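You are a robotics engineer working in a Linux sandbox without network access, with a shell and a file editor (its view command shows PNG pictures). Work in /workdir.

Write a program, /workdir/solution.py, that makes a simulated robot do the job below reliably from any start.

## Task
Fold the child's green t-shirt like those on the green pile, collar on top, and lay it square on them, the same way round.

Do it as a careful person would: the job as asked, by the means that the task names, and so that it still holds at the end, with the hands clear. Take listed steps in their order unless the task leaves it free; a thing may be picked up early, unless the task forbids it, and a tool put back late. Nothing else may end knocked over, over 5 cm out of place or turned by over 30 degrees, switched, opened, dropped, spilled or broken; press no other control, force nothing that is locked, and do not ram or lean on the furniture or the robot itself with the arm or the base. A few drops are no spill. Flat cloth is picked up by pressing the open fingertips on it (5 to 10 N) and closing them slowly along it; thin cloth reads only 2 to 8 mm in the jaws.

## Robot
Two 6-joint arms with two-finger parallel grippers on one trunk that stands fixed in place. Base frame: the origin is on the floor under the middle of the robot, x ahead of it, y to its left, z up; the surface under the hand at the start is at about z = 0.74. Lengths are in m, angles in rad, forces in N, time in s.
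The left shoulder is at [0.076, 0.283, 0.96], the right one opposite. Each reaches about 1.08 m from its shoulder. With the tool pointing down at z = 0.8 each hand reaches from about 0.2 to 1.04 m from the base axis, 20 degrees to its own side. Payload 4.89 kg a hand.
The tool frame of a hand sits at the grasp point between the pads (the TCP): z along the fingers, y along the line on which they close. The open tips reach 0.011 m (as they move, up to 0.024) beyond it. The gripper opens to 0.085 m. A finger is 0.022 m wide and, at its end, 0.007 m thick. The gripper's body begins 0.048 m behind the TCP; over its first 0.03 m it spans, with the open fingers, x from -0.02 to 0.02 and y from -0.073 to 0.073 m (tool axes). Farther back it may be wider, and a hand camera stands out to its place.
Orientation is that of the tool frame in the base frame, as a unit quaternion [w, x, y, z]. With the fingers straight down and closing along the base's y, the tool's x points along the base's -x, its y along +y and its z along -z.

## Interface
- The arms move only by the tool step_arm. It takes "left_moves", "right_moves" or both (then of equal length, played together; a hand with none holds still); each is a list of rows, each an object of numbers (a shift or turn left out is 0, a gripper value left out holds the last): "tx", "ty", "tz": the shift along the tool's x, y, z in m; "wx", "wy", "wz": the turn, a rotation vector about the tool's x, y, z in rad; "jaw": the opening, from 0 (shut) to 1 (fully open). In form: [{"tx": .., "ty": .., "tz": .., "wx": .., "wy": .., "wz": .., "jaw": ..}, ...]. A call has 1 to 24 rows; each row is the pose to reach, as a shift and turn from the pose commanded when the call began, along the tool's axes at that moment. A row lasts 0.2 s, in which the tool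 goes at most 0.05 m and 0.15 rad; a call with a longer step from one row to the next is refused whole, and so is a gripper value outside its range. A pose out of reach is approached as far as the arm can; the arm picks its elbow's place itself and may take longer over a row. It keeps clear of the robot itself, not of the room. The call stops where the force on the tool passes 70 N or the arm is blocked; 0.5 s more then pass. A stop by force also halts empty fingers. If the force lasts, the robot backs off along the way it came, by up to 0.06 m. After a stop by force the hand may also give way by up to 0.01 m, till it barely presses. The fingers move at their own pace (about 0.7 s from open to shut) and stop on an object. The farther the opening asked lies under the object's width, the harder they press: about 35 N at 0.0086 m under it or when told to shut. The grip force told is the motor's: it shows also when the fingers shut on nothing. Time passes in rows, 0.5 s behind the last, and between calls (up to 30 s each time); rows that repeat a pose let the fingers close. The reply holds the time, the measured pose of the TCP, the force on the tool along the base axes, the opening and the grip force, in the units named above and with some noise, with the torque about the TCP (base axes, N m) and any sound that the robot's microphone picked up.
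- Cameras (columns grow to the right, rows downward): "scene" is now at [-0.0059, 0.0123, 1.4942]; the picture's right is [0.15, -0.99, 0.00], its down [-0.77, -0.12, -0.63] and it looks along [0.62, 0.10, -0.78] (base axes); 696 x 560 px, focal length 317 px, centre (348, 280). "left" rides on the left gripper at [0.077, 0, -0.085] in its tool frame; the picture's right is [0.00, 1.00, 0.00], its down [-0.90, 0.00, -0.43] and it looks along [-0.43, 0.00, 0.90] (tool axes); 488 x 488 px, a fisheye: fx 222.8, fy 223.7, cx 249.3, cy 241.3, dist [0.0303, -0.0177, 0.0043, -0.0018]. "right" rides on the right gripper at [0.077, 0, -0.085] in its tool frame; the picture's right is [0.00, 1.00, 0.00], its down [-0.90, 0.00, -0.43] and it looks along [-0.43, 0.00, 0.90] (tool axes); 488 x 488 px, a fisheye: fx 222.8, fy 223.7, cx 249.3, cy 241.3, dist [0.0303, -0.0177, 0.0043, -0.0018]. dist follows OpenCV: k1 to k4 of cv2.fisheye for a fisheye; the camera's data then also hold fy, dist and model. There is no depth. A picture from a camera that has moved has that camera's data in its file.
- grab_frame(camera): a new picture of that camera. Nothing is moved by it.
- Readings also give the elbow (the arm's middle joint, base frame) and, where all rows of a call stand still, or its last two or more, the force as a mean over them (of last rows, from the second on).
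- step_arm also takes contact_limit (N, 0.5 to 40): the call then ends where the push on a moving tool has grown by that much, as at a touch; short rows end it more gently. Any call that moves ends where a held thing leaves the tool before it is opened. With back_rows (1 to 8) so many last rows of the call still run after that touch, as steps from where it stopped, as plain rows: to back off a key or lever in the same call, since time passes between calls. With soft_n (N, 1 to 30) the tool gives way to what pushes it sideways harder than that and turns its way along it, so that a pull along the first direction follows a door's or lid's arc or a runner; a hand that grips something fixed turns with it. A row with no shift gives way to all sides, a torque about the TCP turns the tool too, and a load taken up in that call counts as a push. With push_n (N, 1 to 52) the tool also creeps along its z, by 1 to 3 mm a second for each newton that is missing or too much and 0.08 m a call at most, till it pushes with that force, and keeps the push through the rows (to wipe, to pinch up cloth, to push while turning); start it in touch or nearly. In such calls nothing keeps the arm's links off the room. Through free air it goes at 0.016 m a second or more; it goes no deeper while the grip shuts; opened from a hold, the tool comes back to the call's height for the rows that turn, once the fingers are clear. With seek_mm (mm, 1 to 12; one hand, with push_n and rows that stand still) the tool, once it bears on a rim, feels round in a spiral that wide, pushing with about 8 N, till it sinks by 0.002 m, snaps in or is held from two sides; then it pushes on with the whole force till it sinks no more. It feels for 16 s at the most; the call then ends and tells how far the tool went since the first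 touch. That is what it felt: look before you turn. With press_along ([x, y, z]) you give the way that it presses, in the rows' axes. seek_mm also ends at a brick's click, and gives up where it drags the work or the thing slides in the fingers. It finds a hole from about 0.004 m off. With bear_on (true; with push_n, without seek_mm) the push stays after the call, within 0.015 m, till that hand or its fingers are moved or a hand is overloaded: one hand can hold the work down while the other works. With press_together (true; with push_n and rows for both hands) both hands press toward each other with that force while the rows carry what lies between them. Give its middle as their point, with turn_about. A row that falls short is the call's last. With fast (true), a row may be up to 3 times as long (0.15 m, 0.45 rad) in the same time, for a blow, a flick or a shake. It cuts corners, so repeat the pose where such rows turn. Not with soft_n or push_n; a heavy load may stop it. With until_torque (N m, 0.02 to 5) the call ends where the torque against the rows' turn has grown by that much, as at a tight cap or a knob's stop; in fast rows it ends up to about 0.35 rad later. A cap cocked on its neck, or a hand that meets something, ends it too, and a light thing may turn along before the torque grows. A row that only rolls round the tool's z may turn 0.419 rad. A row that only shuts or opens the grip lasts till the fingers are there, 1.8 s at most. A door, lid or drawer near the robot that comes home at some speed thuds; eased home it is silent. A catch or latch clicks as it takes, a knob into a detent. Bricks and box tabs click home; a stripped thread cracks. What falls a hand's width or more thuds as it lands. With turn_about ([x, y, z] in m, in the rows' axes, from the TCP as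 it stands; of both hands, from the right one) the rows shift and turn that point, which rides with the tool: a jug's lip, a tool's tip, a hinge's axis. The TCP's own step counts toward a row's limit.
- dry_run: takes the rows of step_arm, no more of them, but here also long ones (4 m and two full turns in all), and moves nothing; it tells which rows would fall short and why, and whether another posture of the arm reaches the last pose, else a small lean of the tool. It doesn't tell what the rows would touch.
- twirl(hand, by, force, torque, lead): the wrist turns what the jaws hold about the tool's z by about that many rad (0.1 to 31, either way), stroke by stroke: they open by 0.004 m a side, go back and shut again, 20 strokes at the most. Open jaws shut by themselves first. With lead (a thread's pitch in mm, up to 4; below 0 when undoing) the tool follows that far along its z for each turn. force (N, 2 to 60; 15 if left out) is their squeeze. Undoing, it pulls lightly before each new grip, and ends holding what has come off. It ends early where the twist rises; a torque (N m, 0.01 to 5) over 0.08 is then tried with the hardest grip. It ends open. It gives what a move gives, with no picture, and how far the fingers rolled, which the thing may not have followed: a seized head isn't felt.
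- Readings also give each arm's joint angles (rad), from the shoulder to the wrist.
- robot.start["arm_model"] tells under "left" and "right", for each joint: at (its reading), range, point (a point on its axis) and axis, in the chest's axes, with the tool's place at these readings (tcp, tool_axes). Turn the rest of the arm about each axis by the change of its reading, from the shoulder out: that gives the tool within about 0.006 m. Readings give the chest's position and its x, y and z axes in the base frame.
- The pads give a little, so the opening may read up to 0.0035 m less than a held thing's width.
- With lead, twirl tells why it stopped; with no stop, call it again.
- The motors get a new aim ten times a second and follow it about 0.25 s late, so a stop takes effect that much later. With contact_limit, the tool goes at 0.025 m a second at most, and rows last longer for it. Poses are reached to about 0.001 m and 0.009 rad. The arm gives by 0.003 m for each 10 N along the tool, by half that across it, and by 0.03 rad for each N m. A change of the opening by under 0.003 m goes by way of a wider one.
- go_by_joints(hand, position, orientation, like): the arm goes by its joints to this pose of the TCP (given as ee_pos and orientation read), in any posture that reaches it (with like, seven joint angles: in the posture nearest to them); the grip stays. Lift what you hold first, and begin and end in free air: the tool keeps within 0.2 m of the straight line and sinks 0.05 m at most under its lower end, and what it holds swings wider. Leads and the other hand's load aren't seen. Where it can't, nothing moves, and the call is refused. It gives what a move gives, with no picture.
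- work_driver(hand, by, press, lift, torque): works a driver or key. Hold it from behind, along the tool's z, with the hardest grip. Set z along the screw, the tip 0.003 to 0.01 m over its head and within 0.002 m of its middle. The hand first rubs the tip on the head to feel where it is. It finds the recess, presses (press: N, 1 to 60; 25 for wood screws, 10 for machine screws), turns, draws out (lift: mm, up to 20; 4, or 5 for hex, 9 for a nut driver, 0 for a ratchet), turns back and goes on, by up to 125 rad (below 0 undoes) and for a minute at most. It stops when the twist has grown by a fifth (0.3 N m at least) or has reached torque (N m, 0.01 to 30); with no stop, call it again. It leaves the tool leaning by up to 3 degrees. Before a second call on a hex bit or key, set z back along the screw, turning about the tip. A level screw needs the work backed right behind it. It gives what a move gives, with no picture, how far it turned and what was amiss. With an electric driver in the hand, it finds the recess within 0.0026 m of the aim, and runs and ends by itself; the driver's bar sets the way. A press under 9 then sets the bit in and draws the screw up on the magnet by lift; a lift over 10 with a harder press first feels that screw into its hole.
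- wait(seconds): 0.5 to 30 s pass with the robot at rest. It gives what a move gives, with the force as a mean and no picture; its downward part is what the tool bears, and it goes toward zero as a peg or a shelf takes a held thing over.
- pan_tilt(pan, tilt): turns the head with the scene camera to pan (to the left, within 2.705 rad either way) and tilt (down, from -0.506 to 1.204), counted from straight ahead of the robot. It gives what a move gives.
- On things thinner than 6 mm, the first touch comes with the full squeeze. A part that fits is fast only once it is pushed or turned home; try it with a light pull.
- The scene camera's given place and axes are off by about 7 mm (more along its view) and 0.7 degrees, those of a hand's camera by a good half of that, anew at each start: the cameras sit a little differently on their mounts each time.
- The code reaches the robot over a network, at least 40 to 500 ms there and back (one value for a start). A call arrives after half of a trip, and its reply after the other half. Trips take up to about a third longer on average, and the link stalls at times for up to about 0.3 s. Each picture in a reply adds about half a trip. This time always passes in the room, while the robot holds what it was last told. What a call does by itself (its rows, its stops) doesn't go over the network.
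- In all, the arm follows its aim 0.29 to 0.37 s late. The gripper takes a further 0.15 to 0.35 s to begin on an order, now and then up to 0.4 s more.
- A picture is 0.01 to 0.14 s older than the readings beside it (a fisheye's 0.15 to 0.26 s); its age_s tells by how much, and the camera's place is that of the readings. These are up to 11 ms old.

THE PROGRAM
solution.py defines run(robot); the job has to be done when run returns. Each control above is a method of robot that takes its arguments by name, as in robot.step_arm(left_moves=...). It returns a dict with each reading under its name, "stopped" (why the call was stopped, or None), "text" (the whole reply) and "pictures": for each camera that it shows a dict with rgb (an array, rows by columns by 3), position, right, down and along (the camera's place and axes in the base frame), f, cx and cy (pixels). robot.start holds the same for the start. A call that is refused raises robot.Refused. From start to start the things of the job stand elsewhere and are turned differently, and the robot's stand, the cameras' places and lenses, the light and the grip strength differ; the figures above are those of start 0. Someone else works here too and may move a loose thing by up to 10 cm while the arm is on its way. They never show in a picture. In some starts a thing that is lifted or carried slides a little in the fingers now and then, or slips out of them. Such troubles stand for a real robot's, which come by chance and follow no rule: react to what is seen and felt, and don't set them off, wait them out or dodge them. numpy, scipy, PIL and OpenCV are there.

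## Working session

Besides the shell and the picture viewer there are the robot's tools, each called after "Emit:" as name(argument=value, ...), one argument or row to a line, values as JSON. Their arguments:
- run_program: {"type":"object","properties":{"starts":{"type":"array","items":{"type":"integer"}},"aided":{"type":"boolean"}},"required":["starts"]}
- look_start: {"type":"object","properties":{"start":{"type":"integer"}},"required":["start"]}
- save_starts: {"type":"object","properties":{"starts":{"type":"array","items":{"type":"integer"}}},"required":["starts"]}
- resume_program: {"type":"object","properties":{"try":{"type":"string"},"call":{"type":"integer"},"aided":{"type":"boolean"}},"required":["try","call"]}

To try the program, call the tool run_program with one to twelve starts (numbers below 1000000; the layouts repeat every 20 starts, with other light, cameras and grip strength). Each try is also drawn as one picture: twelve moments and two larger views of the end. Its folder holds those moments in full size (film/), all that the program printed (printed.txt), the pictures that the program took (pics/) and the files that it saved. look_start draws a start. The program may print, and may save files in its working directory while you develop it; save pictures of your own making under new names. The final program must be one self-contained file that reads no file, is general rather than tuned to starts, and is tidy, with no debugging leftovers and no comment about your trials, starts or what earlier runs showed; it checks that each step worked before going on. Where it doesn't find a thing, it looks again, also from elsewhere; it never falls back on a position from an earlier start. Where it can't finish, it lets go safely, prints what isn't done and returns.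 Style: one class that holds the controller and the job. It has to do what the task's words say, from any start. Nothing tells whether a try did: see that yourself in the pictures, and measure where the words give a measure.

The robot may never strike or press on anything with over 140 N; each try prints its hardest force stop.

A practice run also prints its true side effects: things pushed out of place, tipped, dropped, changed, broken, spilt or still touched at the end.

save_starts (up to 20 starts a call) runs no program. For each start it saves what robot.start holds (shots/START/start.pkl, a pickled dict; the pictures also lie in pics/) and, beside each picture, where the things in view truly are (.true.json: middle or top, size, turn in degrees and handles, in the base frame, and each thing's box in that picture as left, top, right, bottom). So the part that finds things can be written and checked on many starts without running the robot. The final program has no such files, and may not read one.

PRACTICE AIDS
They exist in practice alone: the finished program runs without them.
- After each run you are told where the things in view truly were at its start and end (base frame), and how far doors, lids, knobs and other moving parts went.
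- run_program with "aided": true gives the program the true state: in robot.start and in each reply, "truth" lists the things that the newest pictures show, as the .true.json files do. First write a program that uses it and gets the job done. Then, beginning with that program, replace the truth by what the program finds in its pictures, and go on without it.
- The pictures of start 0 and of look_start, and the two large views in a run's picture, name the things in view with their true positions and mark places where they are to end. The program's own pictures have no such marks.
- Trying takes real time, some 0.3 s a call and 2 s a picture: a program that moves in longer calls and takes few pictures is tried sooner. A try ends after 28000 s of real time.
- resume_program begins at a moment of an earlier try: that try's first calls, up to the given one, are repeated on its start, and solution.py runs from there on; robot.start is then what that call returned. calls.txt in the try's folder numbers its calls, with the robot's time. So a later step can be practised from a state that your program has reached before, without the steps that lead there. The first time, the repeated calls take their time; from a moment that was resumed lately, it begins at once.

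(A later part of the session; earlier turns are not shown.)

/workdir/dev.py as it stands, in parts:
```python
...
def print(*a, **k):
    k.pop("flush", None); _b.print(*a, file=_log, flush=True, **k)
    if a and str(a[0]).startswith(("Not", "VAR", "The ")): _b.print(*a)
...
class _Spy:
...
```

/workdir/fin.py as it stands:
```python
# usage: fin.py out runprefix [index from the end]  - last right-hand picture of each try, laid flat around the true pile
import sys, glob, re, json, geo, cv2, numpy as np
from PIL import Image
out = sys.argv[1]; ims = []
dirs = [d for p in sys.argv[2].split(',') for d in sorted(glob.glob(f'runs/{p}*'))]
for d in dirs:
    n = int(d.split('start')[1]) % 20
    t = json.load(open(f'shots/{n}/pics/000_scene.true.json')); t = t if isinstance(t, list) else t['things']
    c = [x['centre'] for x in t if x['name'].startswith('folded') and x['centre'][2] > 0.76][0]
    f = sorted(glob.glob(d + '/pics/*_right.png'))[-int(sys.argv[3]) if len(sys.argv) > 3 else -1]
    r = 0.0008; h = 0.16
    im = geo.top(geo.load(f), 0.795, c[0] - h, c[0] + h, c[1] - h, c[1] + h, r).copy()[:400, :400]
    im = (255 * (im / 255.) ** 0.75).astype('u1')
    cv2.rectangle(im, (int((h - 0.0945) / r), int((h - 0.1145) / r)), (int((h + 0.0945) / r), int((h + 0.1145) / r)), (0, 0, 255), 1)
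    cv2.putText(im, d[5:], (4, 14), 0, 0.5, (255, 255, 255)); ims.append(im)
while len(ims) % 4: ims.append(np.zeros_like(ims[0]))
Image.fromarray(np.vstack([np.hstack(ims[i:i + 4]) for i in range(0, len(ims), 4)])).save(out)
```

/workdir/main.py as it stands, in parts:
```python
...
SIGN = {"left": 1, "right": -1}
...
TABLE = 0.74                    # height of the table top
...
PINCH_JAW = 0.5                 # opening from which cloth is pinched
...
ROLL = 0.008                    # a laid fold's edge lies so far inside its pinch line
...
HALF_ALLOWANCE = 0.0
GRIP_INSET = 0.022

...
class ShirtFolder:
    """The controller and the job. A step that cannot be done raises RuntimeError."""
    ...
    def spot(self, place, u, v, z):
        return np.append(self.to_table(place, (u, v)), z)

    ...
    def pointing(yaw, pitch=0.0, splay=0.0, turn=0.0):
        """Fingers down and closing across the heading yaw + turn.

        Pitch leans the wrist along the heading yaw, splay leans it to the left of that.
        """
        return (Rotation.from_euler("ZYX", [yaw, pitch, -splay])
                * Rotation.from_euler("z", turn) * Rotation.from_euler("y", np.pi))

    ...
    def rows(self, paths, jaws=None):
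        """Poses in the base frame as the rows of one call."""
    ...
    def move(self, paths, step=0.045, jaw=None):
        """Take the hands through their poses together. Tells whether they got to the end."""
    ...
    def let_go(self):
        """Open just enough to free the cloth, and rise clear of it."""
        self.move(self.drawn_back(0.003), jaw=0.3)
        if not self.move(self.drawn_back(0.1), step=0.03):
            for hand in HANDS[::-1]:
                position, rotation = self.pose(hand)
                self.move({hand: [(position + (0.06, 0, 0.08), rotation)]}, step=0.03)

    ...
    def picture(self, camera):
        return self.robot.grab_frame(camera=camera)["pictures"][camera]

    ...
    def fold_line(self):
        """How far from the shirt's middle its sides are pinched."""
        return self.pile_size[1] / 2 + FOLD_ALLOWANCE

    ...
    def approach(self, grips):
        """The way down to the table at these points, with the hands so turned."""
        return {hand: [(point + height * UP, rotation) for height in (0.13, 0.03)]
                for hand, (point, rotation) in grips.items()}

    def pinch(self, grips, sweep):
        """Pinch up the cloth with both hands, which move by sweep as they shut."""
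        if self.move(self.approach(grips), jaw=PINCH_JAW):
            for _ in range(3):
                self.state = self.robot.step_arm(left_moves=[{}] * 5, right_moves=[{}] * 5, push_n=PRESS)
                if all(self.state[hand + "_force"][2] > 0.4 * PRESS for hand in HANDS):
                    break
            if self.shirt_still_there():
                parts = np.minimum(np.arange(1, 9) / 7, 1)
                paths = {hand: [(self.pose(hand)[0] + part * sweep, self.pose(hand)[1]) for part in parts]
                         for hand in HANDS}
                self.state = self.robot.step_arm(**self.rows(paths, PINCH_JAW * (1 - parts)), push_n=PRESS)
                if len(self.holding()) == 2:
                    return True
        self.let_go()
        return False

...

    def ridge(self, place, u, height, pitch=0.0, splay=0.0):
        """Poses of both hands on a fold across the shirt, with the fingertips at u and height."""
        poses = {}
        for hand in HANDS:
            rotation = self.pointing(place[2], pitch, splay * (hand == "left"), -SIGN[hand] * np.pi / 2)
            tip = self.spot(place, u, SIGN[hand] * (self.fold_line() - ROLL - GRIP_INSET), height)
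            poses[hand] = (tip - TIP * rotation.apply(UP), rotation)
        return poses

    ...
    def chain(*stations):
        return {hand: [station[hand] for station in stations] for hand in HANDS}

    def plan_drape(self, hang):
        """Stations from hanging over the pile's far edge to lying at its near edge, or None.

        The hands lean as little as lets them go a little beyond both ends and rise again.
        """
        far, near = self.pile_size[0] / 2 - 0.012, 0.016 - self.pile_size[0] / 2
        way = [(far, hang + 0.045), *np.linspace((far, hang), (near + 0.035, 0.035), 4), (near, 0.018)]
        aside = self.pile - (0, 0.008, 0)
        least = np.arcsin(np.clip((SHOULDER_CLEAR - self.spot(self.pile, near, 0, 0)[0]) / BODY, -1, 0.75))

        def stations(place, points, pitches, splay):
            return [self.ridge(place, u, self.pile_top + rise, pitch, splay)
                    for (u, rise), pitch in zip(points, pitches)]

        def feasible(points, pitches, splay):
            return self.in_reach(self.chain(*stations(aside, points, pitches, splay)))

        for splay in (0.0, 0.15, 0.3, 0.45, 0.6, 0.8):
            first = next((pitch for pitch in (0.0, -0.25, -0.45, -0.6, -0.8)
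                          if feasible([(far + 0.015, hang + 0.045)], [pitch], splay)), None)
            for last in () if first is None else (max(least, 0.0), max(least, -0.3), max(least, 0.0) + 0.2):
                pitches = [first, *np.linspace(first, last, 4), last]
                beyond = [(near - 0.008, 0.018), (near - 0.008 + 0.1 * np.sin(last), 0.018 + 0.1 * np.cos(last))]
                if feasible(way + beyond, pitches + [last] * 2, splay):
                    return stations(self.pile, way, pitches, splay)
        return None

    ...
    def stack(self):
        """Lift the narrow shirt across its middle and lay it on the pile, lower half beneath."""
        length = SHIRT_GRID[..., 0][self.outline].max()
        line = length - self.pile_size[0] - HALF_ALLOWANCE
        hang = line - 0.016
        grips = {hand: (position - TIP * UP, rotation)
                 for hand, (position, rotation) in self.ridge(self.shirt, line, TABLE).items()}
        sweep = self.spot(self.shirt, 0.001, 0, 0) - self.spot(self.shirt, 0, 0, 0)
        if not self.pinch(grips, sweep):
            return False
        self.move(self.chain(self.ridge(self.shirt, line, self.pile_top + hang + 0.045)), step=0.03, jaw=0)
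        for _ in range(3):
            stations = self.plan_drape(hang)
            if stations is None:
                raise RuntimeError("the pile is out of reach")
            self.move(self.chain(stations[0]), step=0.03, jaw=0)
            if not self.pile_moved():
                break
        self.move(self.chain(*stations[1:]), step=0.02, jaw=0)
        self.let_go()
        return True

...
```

View /tmp/a.png

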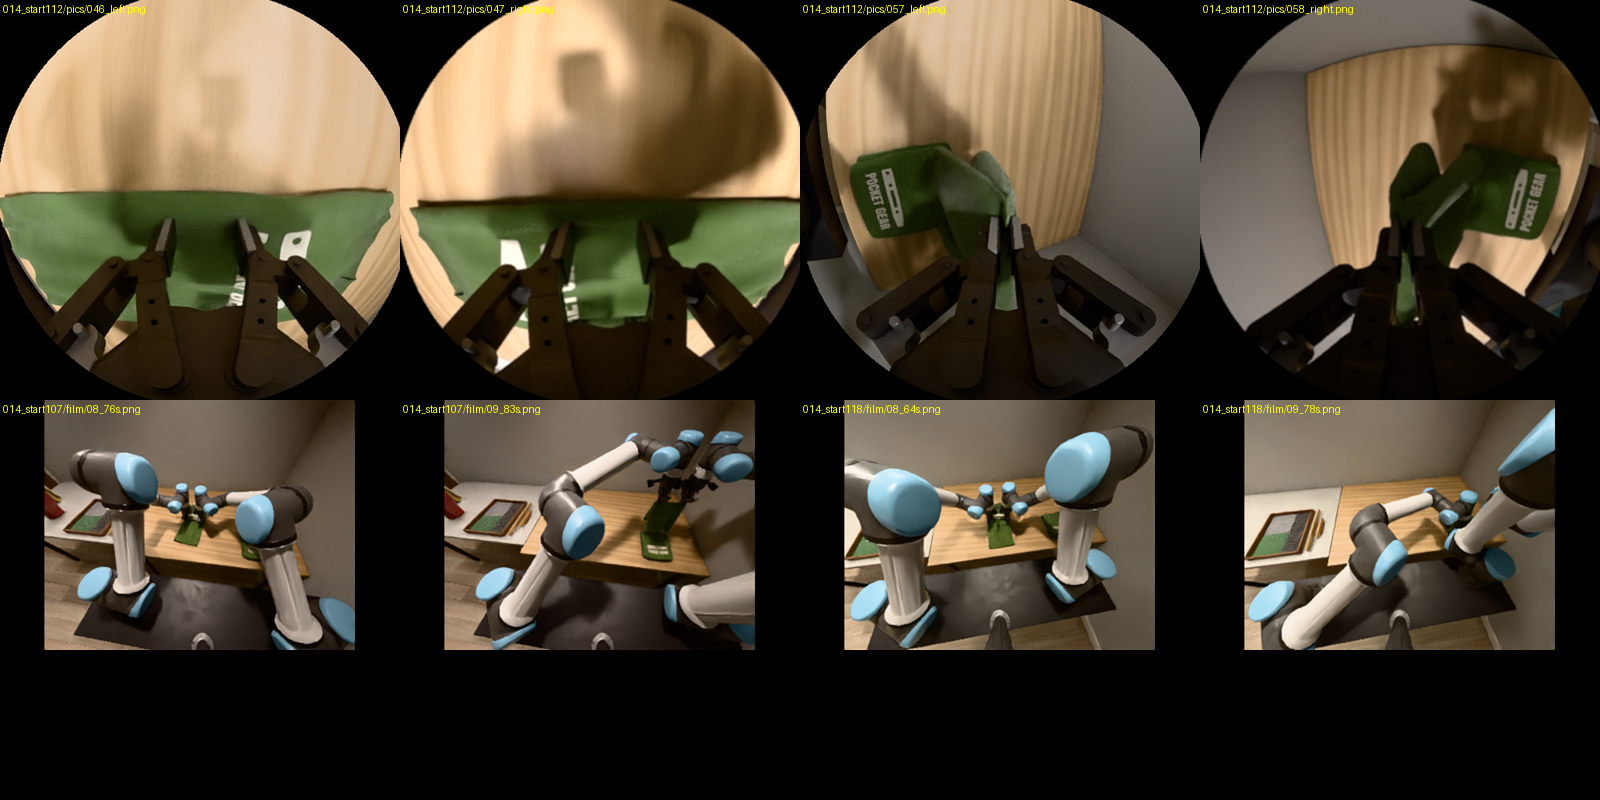

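```bash
cd /workdir && python3 - <<'E'
s=open('main.py').read()
s=s.replace('''    def ridge(self, place, u, height, pitch=0.0, splay=0.0):''','''    def ridge(self, place, u, height, pitch=0.0, splay=0.0, vee=None):''')
s=s.replace('''            rotation = self.pointing(place[2], pitch, splay * (hand == "left"), -SIGN[hand] * np.pi / 2)
            tip = self.spot(place, u, SIGN[hand] * (self.fold_line() - ROLL - GRIP_INSET), height)''','''            lean = VEE_AFTER if vee is None else vee
            rotation = self.pointing(place[2], pitch, max(splay, lean) if hand == "left" else -lean, -SIGN[hand] * np.pi / 2)
            tip = self.spot(place, u, SIGN[hand] * GRIP_V, height)''')
s=s.replace('''self.ridge(self.shirt, line, TABLE).items()}''','''self.ridge(self.shirt, line, TABLE, vee=VEE).items()}''')
s=s.replace("GRIP_INSET = 0.022","GRIP_V = 0.045\nVEE = 0.15\nVEE_AFTER = 0.15\nSTACK_JAW = 0.5")
s=s.replace("def pinch(self, grips, sweep):","def pinch(self, grips, sweep, jaw=PINCH_JAW):").replace("self.approach(grips), jaw=PINCH_JAW)","self.approach(grips), jaw=jaw)").replace("self.rows(paths, PINCH_JAW * (1 - parts))","self.rows(paths, jaw * (1 - parts))")
s=s.replace("if not self.pinch(grips, sweep):","if not self.pinch(grips, sweep, STACK_JAW):")
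s=s.replace("far, near = self.pile_size[0] / 2 - 0.012, 0.016 - self.pile_size[0] / 2","far, near = self.pile_size[0] / 2 - 0.004, 0.025 - self.pile_size[0] / 2")
s=s.replace("(near + 0.035, 0.035), 4), (near, 0.018)]","(near + 0.035, 0.04), 4), (near, 0.023)]")
s=s.replace("for splay in (0.0, 0.15, 0.3, 0.45, 0.6, 0.8):","for splay in (0.0, 0.3, 0.45, 0.6, 0.8):")
open('main.py','w').write(s)
E
cat > var.py <<'E'


_CENTRES = [(0.639, 0.088), (0.51, -0.017), (0.554, -0.041), (0.547, 0.035), (0.613, -0.026), (0.587, 0.008), (0.508, 0.068), (0.609, 0.144), (0.53, 0.006), (0.535, -0.001),
            (0.642, 0.077), (0.473, 0.063), (0.458, 0.01), (0.515, -0.014), (0.599, 0.085), (0.531, 0.01), (0.511, 0.04), (0.641, 0.063), (0.5, -0.074), (0.509, 0.007)]
_run2 = run
def run(robot):
    c = [t["centre"] for t in robot.start["truth"] if t["name"] == "green t-shirt"][0]
    n = int(np.argmin(np.linalg.norm(np.array(_CENTRES) - c[:2], axis=1)))
    v = _VARIANTS.get(n, {}); globals().update(v); print("VAR", n, v)
    _run2(robot)
E
cat > v.py <<'E'
_V = [dict(GRIP_V=0.046, VEE=0.12, VEE_AFTER=0.15, STACK_JAW=0.5), dict(GRIP_V=0.046, VEE=0.12, VEE_AFTER=0.15, STACK_JAW=0.65),
      dict(GRIP_V=0.037, VEE=0.17, VEE_AFTER=0.17, STACK_JAW=0.5), dict(GRIP_V=0.037, VEE=0.17, VEE_AFTER=0.17, STACK_JAW=0.65),
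      dict(GRIP_V=0.058, VEE=0.0, VEE_AFTER=0.25, STACK_JAW=0.65), dict(GRIP_V=0.058, VEE=0.0, VEE_AFTER=0.0, STACK_JAW=0.65)]
_VARIANTS = {0: _V[0], 1: _V[0], 2: _V[1], 3: _V[1], 4: _V[2], 6: _V[2], 7: _V[3], 8: _V[3], 11: _V[4], 12: _V[4], 17: _V[5], 18: _V[5]}
E
cat main.py dev.py var.py v.py > solution.py
```

```text
(no output)
```

Emit:
run_program(
  starts=[120,121,122,123,124,126,127,128,131,132,137,138],
  aided=true,
)

```text
start 120: the program ran to its end; ended at 91 s after 52 calls; force stops 0; side effects: none; picture: runs/016_start120/film.png
truly, at the start (base frame, m): green t-shirt middle [0.639, 0.088, 0.742], its own corners (two of the hem, then the upper outer ends) [[0.382, 0.212, 0.742], [0.44, -0.116, 0.742], [0.795, -0.14, 0.743], [0.708, 0.357, 0.743]], the middle of its top edge [0.839, 0.123, 0.742], 100% lying open; folded green t-shirt middle [0.5, -0.349, 0.771], turned -89.0 degrees; folded green t-shirt middle [0.51, -0.345, 0.75], turned -91.0 degrees
truly, at the end (base frame, m): green t-shirt middle [0.488, -0.356, 0.798], its own corners (two of the hem, then the upper outer ends) [[0.591, -0.309, 0.789], [0.566, -0.383, 0.789], [0.524, -0.335, 0.798], [0.519, -0.397, 0.791]], the middle of its top edge [0.6, -0.358, 0.788], 25% lying open; folded green t-shirt middle [0.5, -0.349, 0.771], turned -89.0 degrees; folded green t-shirt middle [0.51, -0.345, 0.75], turned -91.0 degrees
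VAR 0 {'GRIP_V': 0.046, 'VEE': 0.12, 'VEE_AFTER': 0.15, 'STACK_JAW': 0.5}

start 121: the program ran to its end; ended at 100 s after 53 calls; force stops 0; side effects: none; picture: runs/016_start121/film.png
truly, at the start (base frame, m): green t-shirt middle [0.51, -0.017, 0.742], its own corners (two of the hem, then the upper outer ends) [[0.303, 0.18, 0.742], [0.258, -0.15, 0.742], [0.589, -0.282, 0.743], [0.658, 0.218, 0.743]], the middle of its top edge [0.711, -0.044, 0.742], 100% lying open; folded green t-shirt middle [0.4, -0.45, 0.771], turned -89.0 degrees; folded green t-shirt middle [0.41, -0.446, 0.75], turned -91.0 degrees; short divider middle [0.52, 0.548, 0.761], turned 0.0 degrees
truly, at the end (base frame, m): green t-shirt middle [0.393, -0.455, 0.798], its own corners (two of the hem, then the upper outer ends) [[0.484, -0.403, 0.783], [0.466, -0.511, 0.798], [0.433, -0.418, 0.802], [0.428, -0.491, 0.786]], the middle of its top edge [0.492, -0.441, 0.783], 26% lying open; folded green t-shirt middle [0.4, -0.45, 0.771], turned -89.0 degrees; folded green t-shirt middle [0.41, -0.446, 0.75], turned -91.0 degrees
VAR 1 {'GRIP_V': 0.046, 'VEE': 0.12, 'VEE_AFTER': 0.15, 'STACK_JAW': 0.5}

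start 122: the program ran to its end; ended at 92 s after 63 calls; force stops 0; side effects: none; picture: runs/016_start122/film.png
truly, at the start (base frame, m): green t-shirt middle [0.554, -0.041, 0.742], its own corners (two of the hem, then the upper outer ends) [[0.317, 0.118, 0.742], [0.329, -0.215, 0.742], [0.678, -0.289, 0.743], [0.66, 0.215, 0.743]], the middle of its top edge [0.757, -0.034, 0.742], 100% lying open; folded green t-shirt middle [0.4, -0.5, 0.771], turned -89.0 degrees; folded green t-shirt middle [0.41, -0.496, 0.75], turned -91.0 degrees
truly, at the end (base frame, m): green t-shirt middle [0.393, -0.492, 0.791], its own corners (two of the hem, then the upper outer ends) [[0.469, -0.443, 0.783], [0.47, -0.525, 0.794], [0.436, -0.462, 0.805], [0.439, -0.509, 0.786]], the middle of its top edge [0.5, -0.487, 0.783], 27% lying open; folded green t-shirt middle [0.457, -0.493, 0.771], turned -87.0 degrees; folded green t-shirt middle [0.44, -0.495, 0.75], turned -92.0 degrees
VAR 2 {'GRIP_V': 0.046, 'VEE': 0.12, 'VEE_AFTER': 0.15, 'STACK_JAW': 0.65}

start 123: the program ran to its end; ended at 111 s after 52 calls; force stops 0; side effects: none; picture: runs/016_start123/film.png
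truly, at the start (base frame, m): green t-shirt middle [0.547, 0.035, 0.742], its own corners (two of the hem, then the upper outer ends) [[0.325, 0.213, 0.742], [0.307, -0.119, 0.742], [0.648, -0.223, 0.743], [0.675, 0.28, 0.743]], the middle of its top edge [0.75, 0.024, 0.742], 100% lying open; folded green t-shirt middle [0.4, -0.4, 0.771], turned -89.0 degrees; folded green t-shirt middle [0.41, -0.396, 0.75], turned -91.0 degrees; short divider middle [0.52, 0.598, 0.761], turned 0.0 degrees
truly, at the end (base frame, m): green t-shirt middle [0.373, -0.399, 0.796], its own corners (two of the hem, then the upper outer ends) [[0.481, -0.346, 0.786], [0.464, -0.432, 0.795], [0.43, -0.367, 0.793], [0.418, -0.434, 0.794]], the middle of its top edge [0.477, -0.39, 0.783], 25% lying open; folded green t-shirt middle [0.4, -0.4, 0.771], turned -89.0 degrees; folded green t-shirt middle [0.41, -0.396, 0.75], turned -91.0 degrees
VAR 3 {'GRIP_V': 0.046, 'VEE': 0.12, 'VEE_AFTER': 0.15, 'STACK_JAW': 0.65}

start 124: the program ran to its end; ended at 88 s after 54 calls; force stops 0; side effects: none; picture: runs/016_start124/film.png
truly, at the start (base frame, m): green t-shirt middle [0.613, -0.027, 0.742], its own corners (two of the hem, then the upper outer ends) [[0.374, 0.129, 0.742], [0.39, -0.204, 0.742], [0.739, -0.273, 0.743], [0.716, 0.231, 0.743]], the middle of its top edge [0.816, -0.017, 0.742], 100% lying open; folded green t-shirt middle [0.45, -0.45, 0.771], turned -89.0 degrees; folded green t-shirt middle [0.46, -0.446, 0.75], turned -91.0 degrees
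truly, at the end (base frame, m): green t-shirt middle [0.45, -0.446, 0.799], its own corners (two of the hem, then the upper outer ends) [[0.53, -0.393, 0.803], [0.522, -0.481, 0.796], [0.488, -0.419, 0.808], [0.492, -0.47, 0.796]], the middle of its top edge [0.548, -0.431, 0.794], 24% lying open; folded green t-shirt middle [0.45, -0.45, 0.771], turned -89.0 degrees; folded green t-shirt middle [0.46, -0.446, 0.75], turned -91.0 degrees
VAR 4 {'GRIP_V': 0.037, 'VEE': 0.17, 'VEE_AFTER': 0.17, 'STACK_JAW': 0.5}

start 126: the program ran to its end; ended at 97 s after 52 calls; force stops 0; side effects: none; picture: runs/016_start126/film.png
truly, at the start (base frame, m): green t-shirt middle [0.508, 0.069, 0.742], its own corners (two of the hem, then the upper outer ends) [[0.255, 0.199, 0.742], [0.305, -0.131, 0.742], [0.651, -0.163, 0.741], [0.585, 0.335, 0.742]], the middle of its top edge [0.709, 0.097, 0.742], 100% lying open; folded green t-shirt middle [0.4, -0.4, 0.771], turned -89.0 degrees; folded green t-shirt middle [0.41, -0.395, 0.75], turned -91.0 degrees; short divider middle [0.52, 0.598, 0.761], turned 0.0 degrees; divider holder middle [0.52, 0.62, 0.747], turned 0.0 degrees; long divider middle [0.52, 0.645, 0.761], turned 0.0 degrees
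truly, at the end (base frame, m): green t-shirt middle [0.383, -0.4, 0.797], its own corners (two of the hem, then the upper outer ends) [[0.486, -0.361, 0.786], [0.48, -0.424, 0.789], [0.423, -0.363, 0.804], [0.415, -0.418, 0.787]], the middle of its top edge [0.483, -0.398, 0.793], 25% lying open; folded green t-shirt middle [0.4, -0.4, 0.771], turned -89.0 degrees; folded green t-shirt middle [0.41, -0.395, 0.75], turned -91.0 degrees
VAR 6 {'GRIP_V': 0.037, 'VEE': 0.17, 'VEE_AFTER': 0.17, 'STACK_JAW': 0.5}

start 127: the program ran to its end; ended at 105 s after 55 calls; force stops 0; side effects: none; picture: runs/016_start127/film.png
truly, at the start (base frame, m): green t-shirt middle [0.609, 0.144, 0.742], its own corners (two of the hem, then the upper outer ends) [[0.398, 0.336, 0.742], [0.36, 0.005, 0.742], [0.694, -0.119, 0.743], [0.752, 0.382, 0.743]], the middle of its top edge [0.811, 0.121, 0.742], 100% lying open; short divider middle [0.57, 0.698, 0.761], turned 0.0 degrees; folded green t-shirt middle [0.45, -0.3, 0.771], turned -89.0 degrees; divider holder middle [0.57, 0.72, 0.747], turned 0.0 degrees; folded green t-shirt middle [0.46, -0.296, 0.75], turned -91.0 degrees; long divider middle [0.57, 0.745, 0.761], turned 0.0 degrees
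truly, at the end (base frame, m): green t-shirt middle [0.436, -0.302, 0.799], its own corners (two of the hem, then the upper outer ends) [[0.515, -0.285, 0.783], [0.539, -0.356, 0.79], [0.469, -0.277, 0.809], [0.474, -0.322, 0.789]], the middle of its top edge [0.532, -0.295, 0.784], 23% lying open; folded green t-shirt middle [0.45, -0.3, 0.771], turned -89.0 degrees; folded green t-shirt middle [0.46, -0.296, 0.75], turned -91.0 degrees
VAR 7 {'GRIP_V': 0.037, 'VEE': 0.17, 'VEE_AFTER': 0.17, 'STACK_JAW': 0.65}

start 128: the program ran to its end; ended at 91 s after 52 calls; force stops 0; side effects: none; picture: runs/016_start128/film.png
truly, at the start (base frame, m): green t-shirt middle [0.53, 0.006, 0.742], its own corners (two of the hem, then the upper outer ends) [[0.303, 0.178, 0.742], [0.295, -0.155, 0.742], [0.639, -0.249, 0.743], [0.651, 0.255, 0.743]], the middle of its top edge [0.733, 0.001, 0.742], 100% lying open; folded green t-shirt middle [0.45, -0.4, 0.771], turned -89.0 degrees; folded green t-shirt middle [0.46, -0.396, 0.75], turned -91.0 degrees
truly, at the end (base frame, m): green t-shirt middle [0.429, -0.397, 0.795], its own corners (two of the hem, then the upper outer ends) [[0.53, -0.376, 0.786], [0.518, -0.462, 0.794], [0.475, -0.372, 0.796], [0.474, -0.418, 0.786]], the middle of its top edge [0.536, -0.395, 0.789], 26% lying open; folded green t-shirt middle [0.45, -0.4, 0.771], turned -89.0 degrees; folded green t-shirt middle [0.46, -0.396, 0.75], turned -91.0 degrees
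VAR 8 {'GRIP_V': 0.037, 'VEE': 0.17, 'VEE_AFTER': 0.17, 'STACK_JAW': 0.65}

start 131: the program ran to its end; ended at 88 s after 51 calls; force stops 0; side effects: none; picture: runs/016_start131/film.png
truly, at the start (base frame, m): green t-shirt middle [0.473, 0.063, 0.742], its own corners (two of the hem, then the upper outer ends) [[0.279, 0.272, 0.742], [0.213, -0.054, 0.742], [0.535, -0.207, 0.743], [0.636, 0.287, 0.743]], the middle of its top edge [0.672, 0.022, 0.742], 100% lying open; folded green t-shirt middle [0.35, -0.4, 0.771], turned -89.0 degrees; folded green t-shirt middle [0.36, -0.396, 0.75], turned -91.0 degrees
truly, at the end (base frame, m): green t-shirt middle [0.326, -0.399, 0.799], its own corners (two of the hem, then the upper outer ends) [[0.437, -0.385, 0.79], [0.434, -0.427, 0.787], [0.365, -0.376, 0.807], [0.346, -0.456, 0.791]], the middle of its top edge [0.429, -0.393, 0.799], 23% lying open; folded green t-shirt middle [0.35, -0.4, 0.771], turned -89.0 degrees; folded green t-shirt middle [0.36, -0.396, 0.75], turned -91.0 degrees
VAR 11 {'GRIP_V': 0.058, 'VEE': 0.0, 'VEE_AFTER': 0.25, 'STACK_JAW': 0.65}

start 132: the program ran to its end; ended at 96 s after 51 calls; force stops 0; side effects: none; picture: runs/016_start132/film.png
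truly, at the start (base frame, m): green t-shirt middle [0.458, 0.01, 0.742], its own corners (two of the hem, then the upper outer ends) [[0.219, 0.166, 0.742], [0.235, -0.167, 0.742], [0.585, -0.236, 0.743], [0.561, 0.268, 0.743]], the middle of its top edge [0.661, 0.02, 0.742], 100% lying open; folded green t-shirt middle [0.35, -0.45, 0.771], turned -89.0 degrees; folded green t-shirt middle [0.36, -0.446, 0.75], turned -91.0 degrees
truly, at the end (base frame, m): green t-shirt middle [0.325, -0.452, 0.8], its own corners (two of the hem, then the upper outer ends) [[0.435, -0.43, 0.793], [0.427, -0.493, 0.787], [0.358, -0.408, 0.804], [0.338, -0.51, 0.8]], the middle of its top edge [0.428, -0.444, 0.797], 22% lying open; folded green t-shirt middle [0.35, -0.45, 0.771], turned -89.0 degrees; folded green t-shirt middle [0.36, -0.446, 0.75], turned -91.0 degrees
VAR 12 {'GRIP_V': 0.058, 'VEE': 0.0, 'VEE_AFTER': 0.25, 'STACK_JAW': 0.65}

start 137: the program ran to its end; ended at 107 s after 58 calls; force stops 0; side effects: none; picture: runs/016_start137/film.png
truly, at the start (base frame, m): green t-shirt middle [0.641, 0.063, 0.742], its own corners (two of the hem, then the upper outer ends) [[0.447, 0.271, 0.742], [0.381, -0.055, 0.742], [0.704, -0.207, 0.743], [0.803, 0.288, 0.743]], the middle of its top edge [0.84, 0.023, 0.742], 100% lying open; folded green t-shirt middle [0.5, -0.4, 0.771], turned -89.0 degrees; folded green t-shirt middle [0.51, -0.396, 0.75], turned -91.0 degrees
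truly, at the end (base frame, m): green t-shirt middle [0.498, -0.402, 0.794], its own corners (two of the hem, then the upper outer ends) [[0.602, -0.36, 0.789], [0.626, -0.444, 0.78], [0.52, -0.385, 0.794], [0.544, -0.416, 0.79]], the middle of its top edge [0.591, -0.41, 0.805], 26% lying open; folded green t-shirt middle [0.5, -0.4, 0.771], turned -89.0 degrees; folded green t-shirt middle [0.51, -0.396, 0.75], turned -91.0 degrees
VAR 17 {'GRIP_V': 0.058, 'VEE': 0.0, 'VEE_AFTER': 0.0, 'STACK_JAW': 0.65}

start 138: the program ran to its end; ended at 90 s after 58 calls; force stops 0; side effects: none; picture: runs/016_start138/film.png
truly, at the start (base frame, m): green t-shirt middle [0.5, -0.074, 0.742], its own corners (two of the hem, then the upper outer ends) [[0.271, 0.097, 0.742], [0.266, -0.236, 0.742], [0.61, -0.328, 0.743], [0.619, 0.176, 0.743]], the middle of its top edge [0.703, -0.077, 0.742], 100% lying open; folded green t-shirt middle [0.4, -0.5, 0.771], turned -89.0 degrees; folded green t-shirt middle [0.41, -0.495, 0.75], turned -91.0 degrees; short divider middle [0.52, 0.498, 0.761], turned 0.0 degrees
truly, at the end (base frame, m): green t-shirt middle [0.387, -0.498, 0.796], its own corners (two of the hem, then the upper outer ends) [[0.47, -0.477, 0.792], [0.461, -0.562, 0.807], [0.446, -0.486, 0.807], [0.416, -0.509, 0.786]], the middle of its top edge [0.492, -0.484, 0.788], 27% lying open; folded green t-shirt middle [0.4, -0.5, 0.771], turned -89.0 degrees; folded green t-shirt middle [0.41, -0.495, 0.75], turned -91.0 degrees
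VAR 18 {'GRIP_V': 0.058, 'VEE': 0.0, 'VEE_AFTER': 0.0, 'STACK_JAW': 0.65}
```

```bash
cd /workdir; python3 fin.py /tmp/a.png 016
```

```text
(no output)
```

View /tmp/a.png

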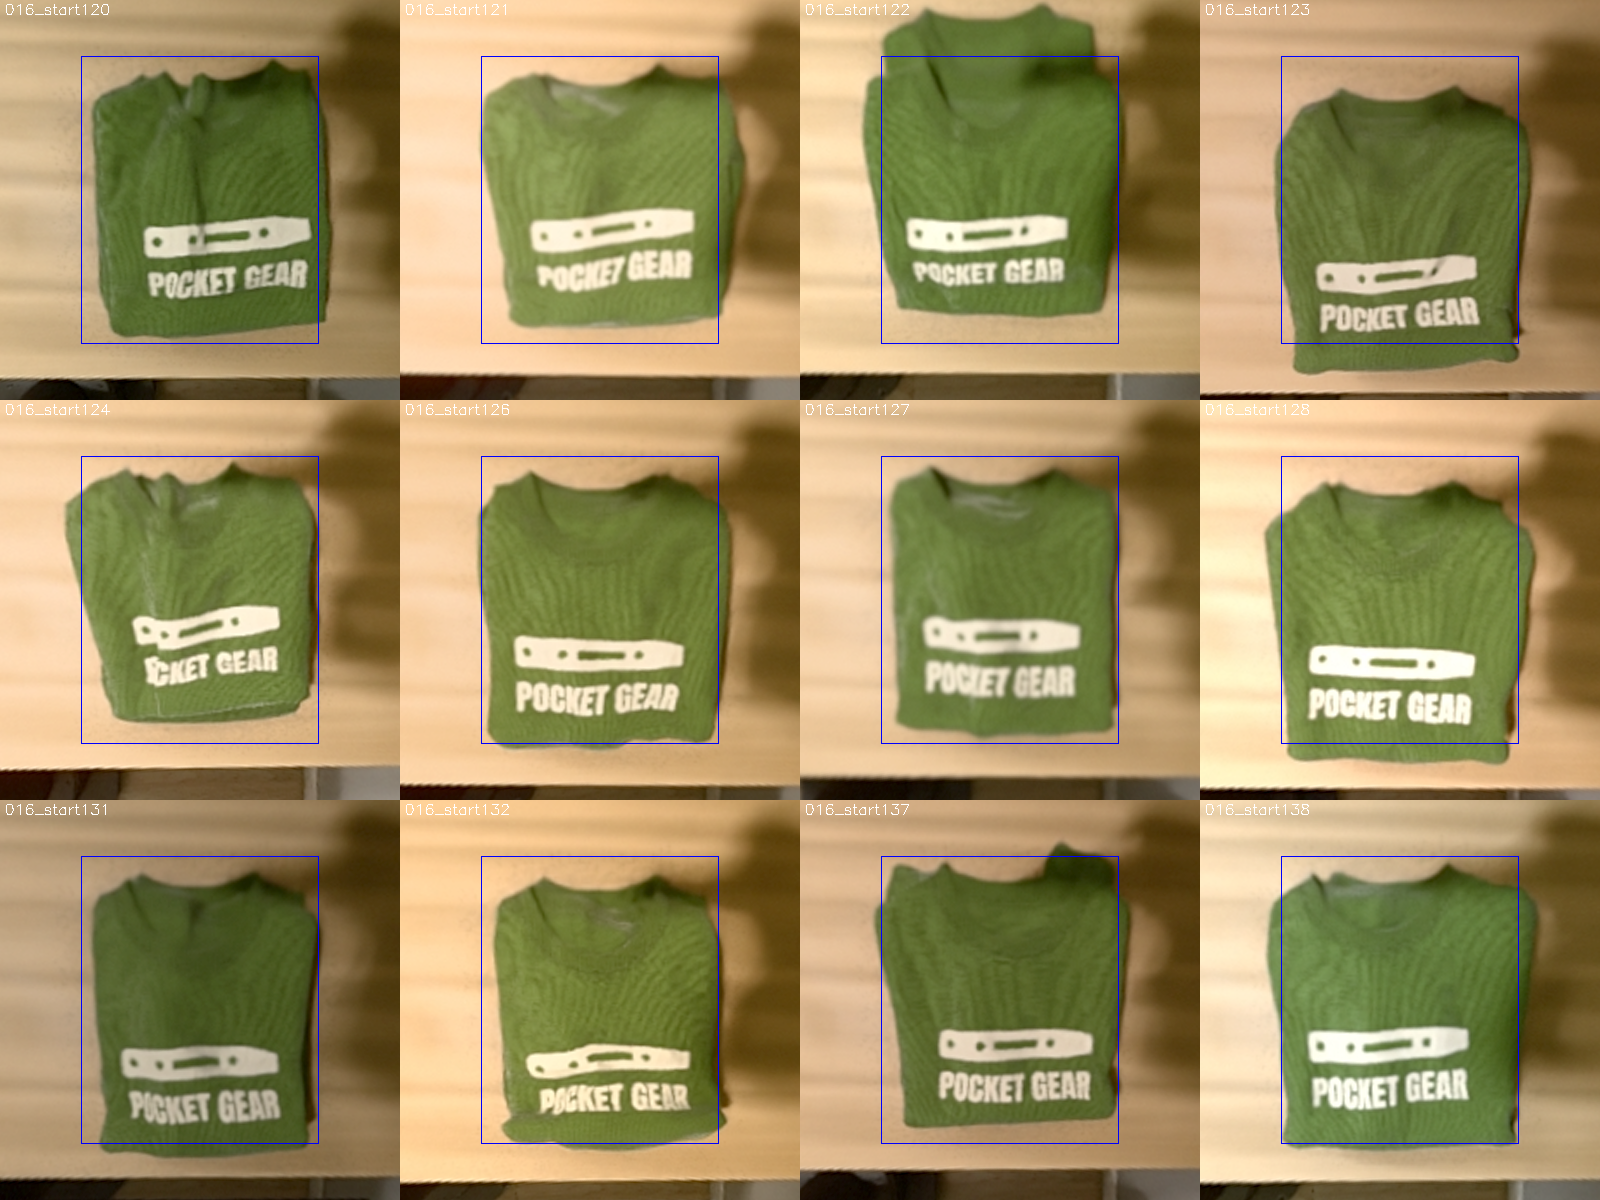

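```bash
cd /workdir && sed -n '/>> stack/,$p' runs/016_start122/log.txt | cut -c1-250 | grep -v "dry left"; ls runs/016_start122/pics | tail -12; for n in 131 132 123; do sed -n '/>> stack/,$p' runs/016_start$n/log.txt | cut -c1-200 | grep "step\|<< stack"; done
```

```text
>> stack []
   #34 step t=57.4 real=384  | l [ 0.54  -0.008  0.772] Fz0.3 w0.0555 g0 | r [ 0.546 -0.101  0.766] Fz0.7 w0.0556 g0 
   #35 step t=59.0 real=403  | l [ 0.54  -0.009  0.765] Fz6.2 w0.0560 g1 | r [ 0.546 -0.101  0.764] Fz5.2 w0.0561 g2 
   #36 pic left
      truth green t-shirt [0.557, -0.045, 0.747] [[0.323, -0.03, 0.742], [0.331, -0.088, 0.741], [0.676, -0.007, 0.746], [0.665, -0.032, 0.741]] [0.757, -0.031, 0.757] 0.768
   #37 pic right
<< shirt_still_there -> True
   #38 step t=68.8 real=589  | l [ 0.541 -0.009  0.769] Fz6.7 w0.0080 g20 | r [ 0.548 -0.1    0.769] Fz7.5 w0.0083 g9 
<< pinch -> True
   #39 step t=71.5 real=664  | l [ 0.542 -0.005  1.02 ] Fz0.1 w0.0080 g20 | r [ 0.545 -0.105  1.019] Fz-0.6 w0.0079 g8 
   #44 dry every row is in reach
   #50 dry every row is in reach
   #53 dry every row is in reach
   #54 step t=76.2 real=757  | l [ 0.494 -0.446  1.025] Fz-1.0 w0.0073 g19 | r [ 0.498 -0.547  1.024] Fz-0.1 w0.0079 g8 
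   #55 pic left
      truth green t-shirt [0.51, -0.491, 0.916] [[0.498, -0.464, 0.795], [0.504, -0.531, 0.807], [0.52, -0.464, 0.877], [0.493, -0.5, 0.857]] [0.542, -0.493, 0.81] 1.026
   #56 pic right
      truth green t-shirt [0.51, -0.491, 0.916] [[0.498, -0.461, 0.795], [0.503, -0.531, 0.807], [0.519, -0.464, 0.876], [0.492, -0.5, 0.857]] [0.541, -0.492, 0.81] 1.026
<< fit -> [ 0.3943 -0.5018  0.0361]
<< pile_moved -> False
   #57 step t=82.1 real=1000  | l [ 0.318 -0.45   0.805] Fz3.1 w0.0062 g17 | r [ 0.324 -0.554  0.805] Fz7.9 w0.0071 g17 
   #58 step t=83.2 real=1019  | l [ 0.319 -0.449  0.806] Fz1.6 w0.0250 g0 | r [ 0.324 -0.554  0.806] Fz1.1 w0.0253 g0 
   #59 step t=84.9 real=1028  | l [ 0.351 -0.417  0.895] Fz-0.1 w0.0254 g0 | r [ 0.357 -0.568  0.9  ] Fz0.6 w0.0260 g0 
<< stack -> True shirt [ 0.3284 -0.0608  0.0327] {1, -1} pile [ 0.3997 -0.5012  0.0277] [0.2242 0.1881] 0.7581508176058126
   #60 step t=88.3 real=1031  | l [0.499 0.1   1.048] Fz0.6 w0.0254 g0 | r [ 0.372 -0.576  0.946] Fz-0.1 w0.0260 g0 
   #61 dry every row is in reach
   #62 step t=92.1 real=1036  | l [0.499 0.1   1.048] Fz-0.7 w0.0254 g0 | r [ 0.476 -0.5    1.036] Fz1.0 w0.0851 g0 
   #63 pic right
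      truth green t-shirt [0.393, -0.492, 0.791] [[0.469, -0.443, 0.783], [0.47, -0.525, 0.794], [0.436, -0.462, 0.805], [0.439, -0.509, 0.786]] [0.5, -0.487, 0.783] 0.818
      truth folded green t-shirt [0.457, -0.493, 0.771] -87.0
039_right.json
039_right.png
044_left.json
044_left.png
045_right.json
045_right.png
065_left.json
065_left.png
066_right.json
066_right.png
075_right.json
075_right.png
   #34 step t=58.3 real=405  | l [0.486 0.119 0.768] Fz0.2 w0.0551 g0 | r [0.468 0.002 0.772] Fz-0.1 w0.0562 g0 
   #35 step t=61.1 real=434  | l [0.486 0.119 0.764] Fz6.9 w0.0561 g1 | r [0.469 0.002 0.764] Fz7.3 w0.0562 g1 
   #38 step t=66.0 real=512  | l [0.487 0.118 0.769] Fz7.8 w0.0083 g18 | r [0.47  0.002 0.769] Fz7.0 w0.0075 g19 
   #39 step t=69.0 real=548  | l [0.488 0.128 1.055] Fz-0.9 w0.0069 g16 | r [0.466 0.001 1.056] Fz-0.3 w0.0070 g18 
   #42 step t=73.2 real=600  | l [ 0.451 -0.336  1.056] Fz0.4 w0.0069 g16 | r [ 0.453 -0.462  1.053] Fz0.5 w0.0070 g18 
   #45 step t=78.2 real=694  | l [ 0.27  -0.339  0.819] Fz2.2 w0.0077 g17 | r [ 0.274 -0.467  0.818] Fz1.6 w0.0070 g18 
   #46 step t=79.3 real=712  | l [ 0.272 -0.339  0.82 ] Fz0.7 w0.0252 g0 | r [ 0.275 -0.469  0.822] Fz0.4 w0.0255 g0 
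   #47 step t=81.0 real=729  | l [ 0.309 -0.312  0.906] Fz-0.6 w0.0256 g0 | r [ 0.316 -0.493  0.909] Fz0.0 w0.0255 g0 
<< stack -> True shirt [ 0.2491  0.1097 -0.1997] {1, -1} pile [ 0.3472 -0.4021  0.0304] [0.2162 0.1825] 0.7724151804591946
   #48 step t=84.3 real=732  | l [0.503 0.099 1.049] Fz-0.1 w0.0256 g0 | r [ 0.337 -0.504  0.952] Fz-0.5 w0.0255 g0 
   #50 step t=87.9 real=736  | l [0.503 0.099 1.049] Fz-0.6 w0.0256 g0 | r [ 0.424 -0.402  1.036] Fz0.4 w0.0848 g0 
   #34 step t=59.6 real=436  | l [0.46  0.076 0.77 ] Fz0.0 w0.0553 g0 | r [ 0.468 -0.041  0.769] Fz0.4 w0.0551 g0 
   #35 step t=61.5 real=453  | l [0.46  0.076 0.764] Fz5.6 w0.0557 g0 | r [ 0.468 -0.041  0.764] Fz7.9 w0.0557 g2 
   #38 step t=71.5 real=630  | l [0.461 0.075 0.769] Fz6.9 w0.0068 g33 | r [ 0.47  -0.04   0.768] Fz6.9 w0.0085 g7 
   #39 step t=74.7 real=683  | l [0.462 0.081 1.068] Fz-0.6 w0.0068 g32 | r [ 0.467 -0.043  1.064] Fz0.3 w0.0085 g6 
   #42 step t=79.2 real=730  | l [ 0.443 -0.386  1.07 ] Fz-0.6 w0.0068 g32 | r [ 0.446 -0.518  1.069] Fz-0.8 w0.0085 g6 
   #45 step t=84.5 real=802  | l [ 0.274 -0.391  0.826] Fz-0.9 w0.0064 g31 | r [ 0.276 -0.52   0.828] Fz0.8 w0.0081 g6 
   #46 step t=86.5 real=823  | l [ 0.276 -0.39   0.828] Fz-0.3 w0.0255 g0 | r [ 0.279 -0.521  0.83 ] Fz0.7 w0.0252 g0 
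   #47 step t=88.3 real=838  | l [ 0.317 -0.366  0.916] Fz-0.1 w0.0255 g0 | r [ 0.319 -0.543  0.918] Fz0.2 w0.0252 g0 
<< stack -> True shirt [0.2294 0.0058 0.0517] {1, -1} pile [ 0.3444 -0.4541  0.0287] [0.2087 0.1754] 0.7828659646843786
   #48 step t=91.7 real=840  | l [0.498 0.104 1.046] Fz0.2 w0.0255 g0 | r [ 0.339 -0.557  0.962] Fz0.1 w0.0252 g0 
   #50 step t=95.5 real=844  | l [0.498 0.104 1.046] Fz1.1 w0.0255 g0 | r [ 0.421 -0.452  1.034] Fz0.1 w0.0851 g0 
   #34 step t=69.3 real=477  | l [0.548 0.079 0.77 ] Fz-0.3 w0.0551 g0 | r [ 0.539 -0.014  0.77 ] Fz0.3 w0.0552 g0 
   #35 step t=71.4 real=499  | l [0.549 0.078 0.765] Fz7.7 w0.0555 g1 | r [ 0.54  -0.013  0.765] Fz7.3 w0.0553 g2 
   #38 step t=82.1 real=680  | l [0.55  0.078 0.769] Fz6.8 w0.0082 g10 | r [ 0.54  -0.013  0.769] Fz6.1 w0.0084 g8 
   #39 step t=85.4 real=726  | l [0.543 0.082 1.064] Fz-0.4 w0.0082 g9 | r [ 0.54  -0.018  1.062] Fz0.1 w0.0080 g7 
   #43 step t=91.2 real=779  | l [ 0.484 -0.349  1.064] Fz-0.2 w0.0075 g8 | r [ 0.483 -0.446  1.066] Fz0.1 w0.0080 g6 
   #46 step t=97.7 real=858  | l [ 0.307 -0.352  0.825] Fz1.1 w0.0075 g8 | r [ 0.31  -0.453  0.823] Fz0.6 w0.0080 g6 
   #47 step t=99.9 real=917  | l [ 0.307 -0.352  0.827] Fz-0.2 w0.0255 g0 | r [ 0.311 -0.454  0.827] Fz0.4 w0.0256 g0 
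   #48 step t=102.0 real=964  | l [ 0.323 -0.336  0.925] Fz0.0 w0.0255 g0 | r [ 0.33  -0.467  0.922] Fz0.0 w0.0256 g0 
<< stack -> True shirt [ 0.3068  0.0498 -0.0705] {1, -1} pile [ 0.3851 -0.4008  0.0302] [0.2135 0.1802] 0.7774529925161259
   #49 step t=105.8 real=968  | l [0.502 0.1   1.048] Fz0.8 w0.0255 g0 | r [ 0.338 -0.475  0.972] Fz-0.2 w0.0256 g0 
   #51 step t=110.2 real=975  | l [0.502 0.1   1.048] Fz-0.7 w0.0255 g0 | r [ 0.462 -0.401  1.035] Fz0.1 w0.0851 g0 
```

View /workdir/runs/016_start122/film.png

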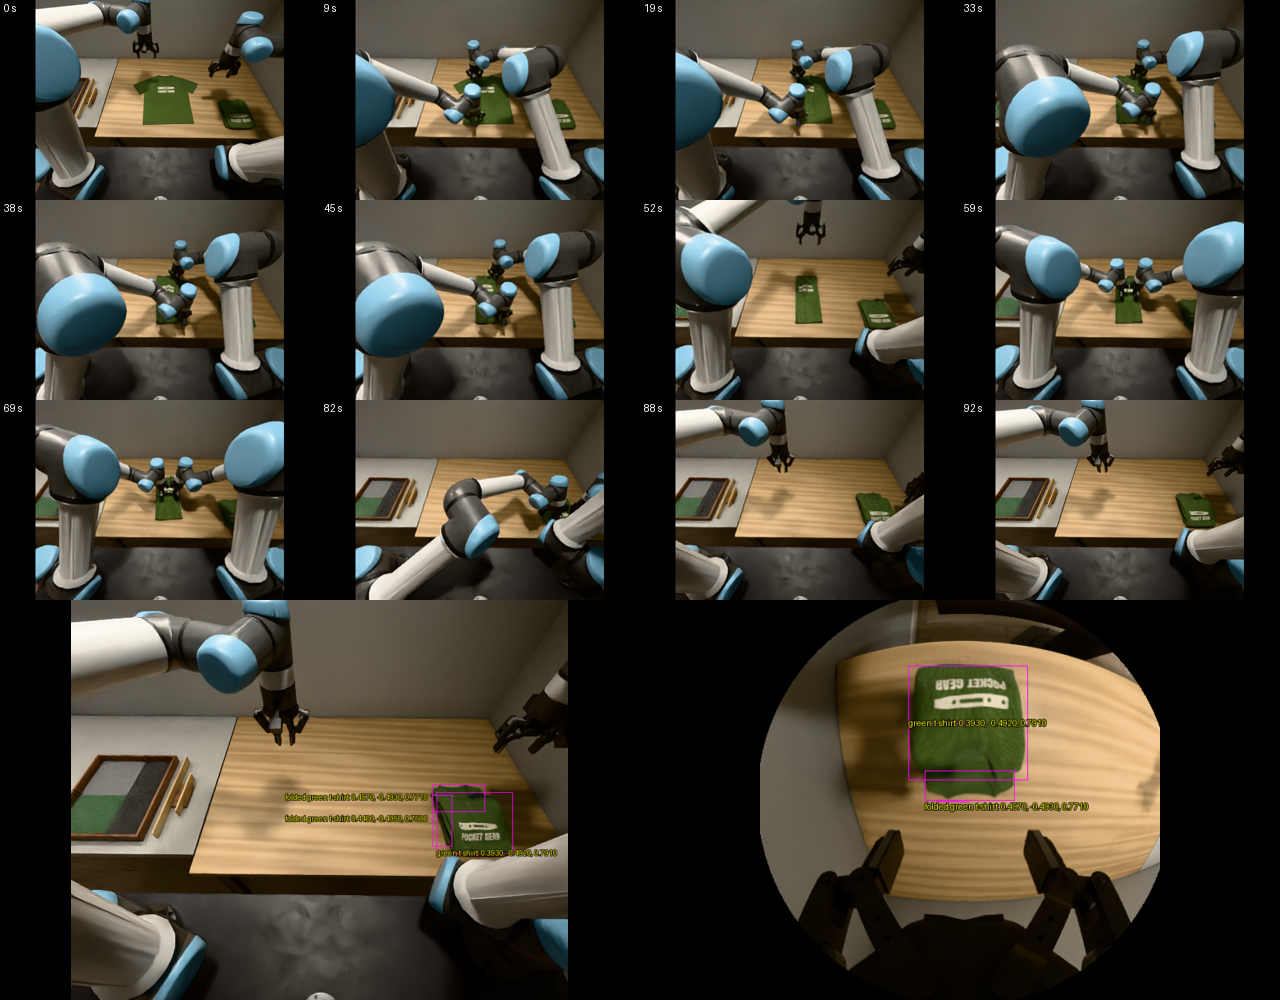

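```bash
cd /workdir && cat > e10.py <<'E'


def run(robot):
    globals().update(GRIP_V=0.046, VEE=0.12, VEE_AFTER=0.15)
    f = ShirtFolder(_Spy(robot))
    f.pile = np.array([0.3997, -0.5012, 0.0277]); f.pile_size = np.array([0.2242, 0.1881]); f.pile_top = 0.78
    st = f.plan_drape(0.2)
    for s in st[1:]:
        f.move(f.chain(s), step=0.02, jaw=0)
        f.picture("right")
    f.let_go()
    f.picture("right")
E
cat main.py dev.py e10.py > solution.py
```

```text
(no output)
```

Emit:
resume_program(
  try="016_start122",
  call=56,
  aided=true,
)

```text
start 122: the program ran to its end; ended at 89 s after 25 calls; force stops 0; side effects: none; picture: runs/017_start122/film.png
truly, at the start (base frame, m): green t-shirt middle [0.554, -0.041, 0.742], its own corners (two of the hem, then the upper outer ends) [[0.317, 0.118, 0.742], [0.329, -0.215, 0.742], [0.678, -0.289, 0.743], [0.66, 0.215, 0.743]], the middle of its top edge [0.757, -0.034, 0.742], 100% lying open; folded green t-shirt middle [0.4, -0.5, 0.771], turned -89.0 degrees; folded green t-shirt middle [0.41, -0.496, 0.75], turned -91.0 degrees
truly, at the end (base frame, m): green t-shirt middle [0.391, -0.492, 0.797], its own corners (two of the hem, then the upper outer ends) [[0.492, -0.434, 0.783], [0.477, -0.534, 0.795], [0.436, -0.462, 0.806], [0.434, -0.503, 0.786]], the middle of its top edge [0.504, -0.488, 0.783], 28% lying open; folded green t-shirt middle [0.4, -0.5, 0.771], turned -89.0 degrees; folded green t-shirt middle [0.41, -0.496, 0.75], turned -91.0 degrees
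```

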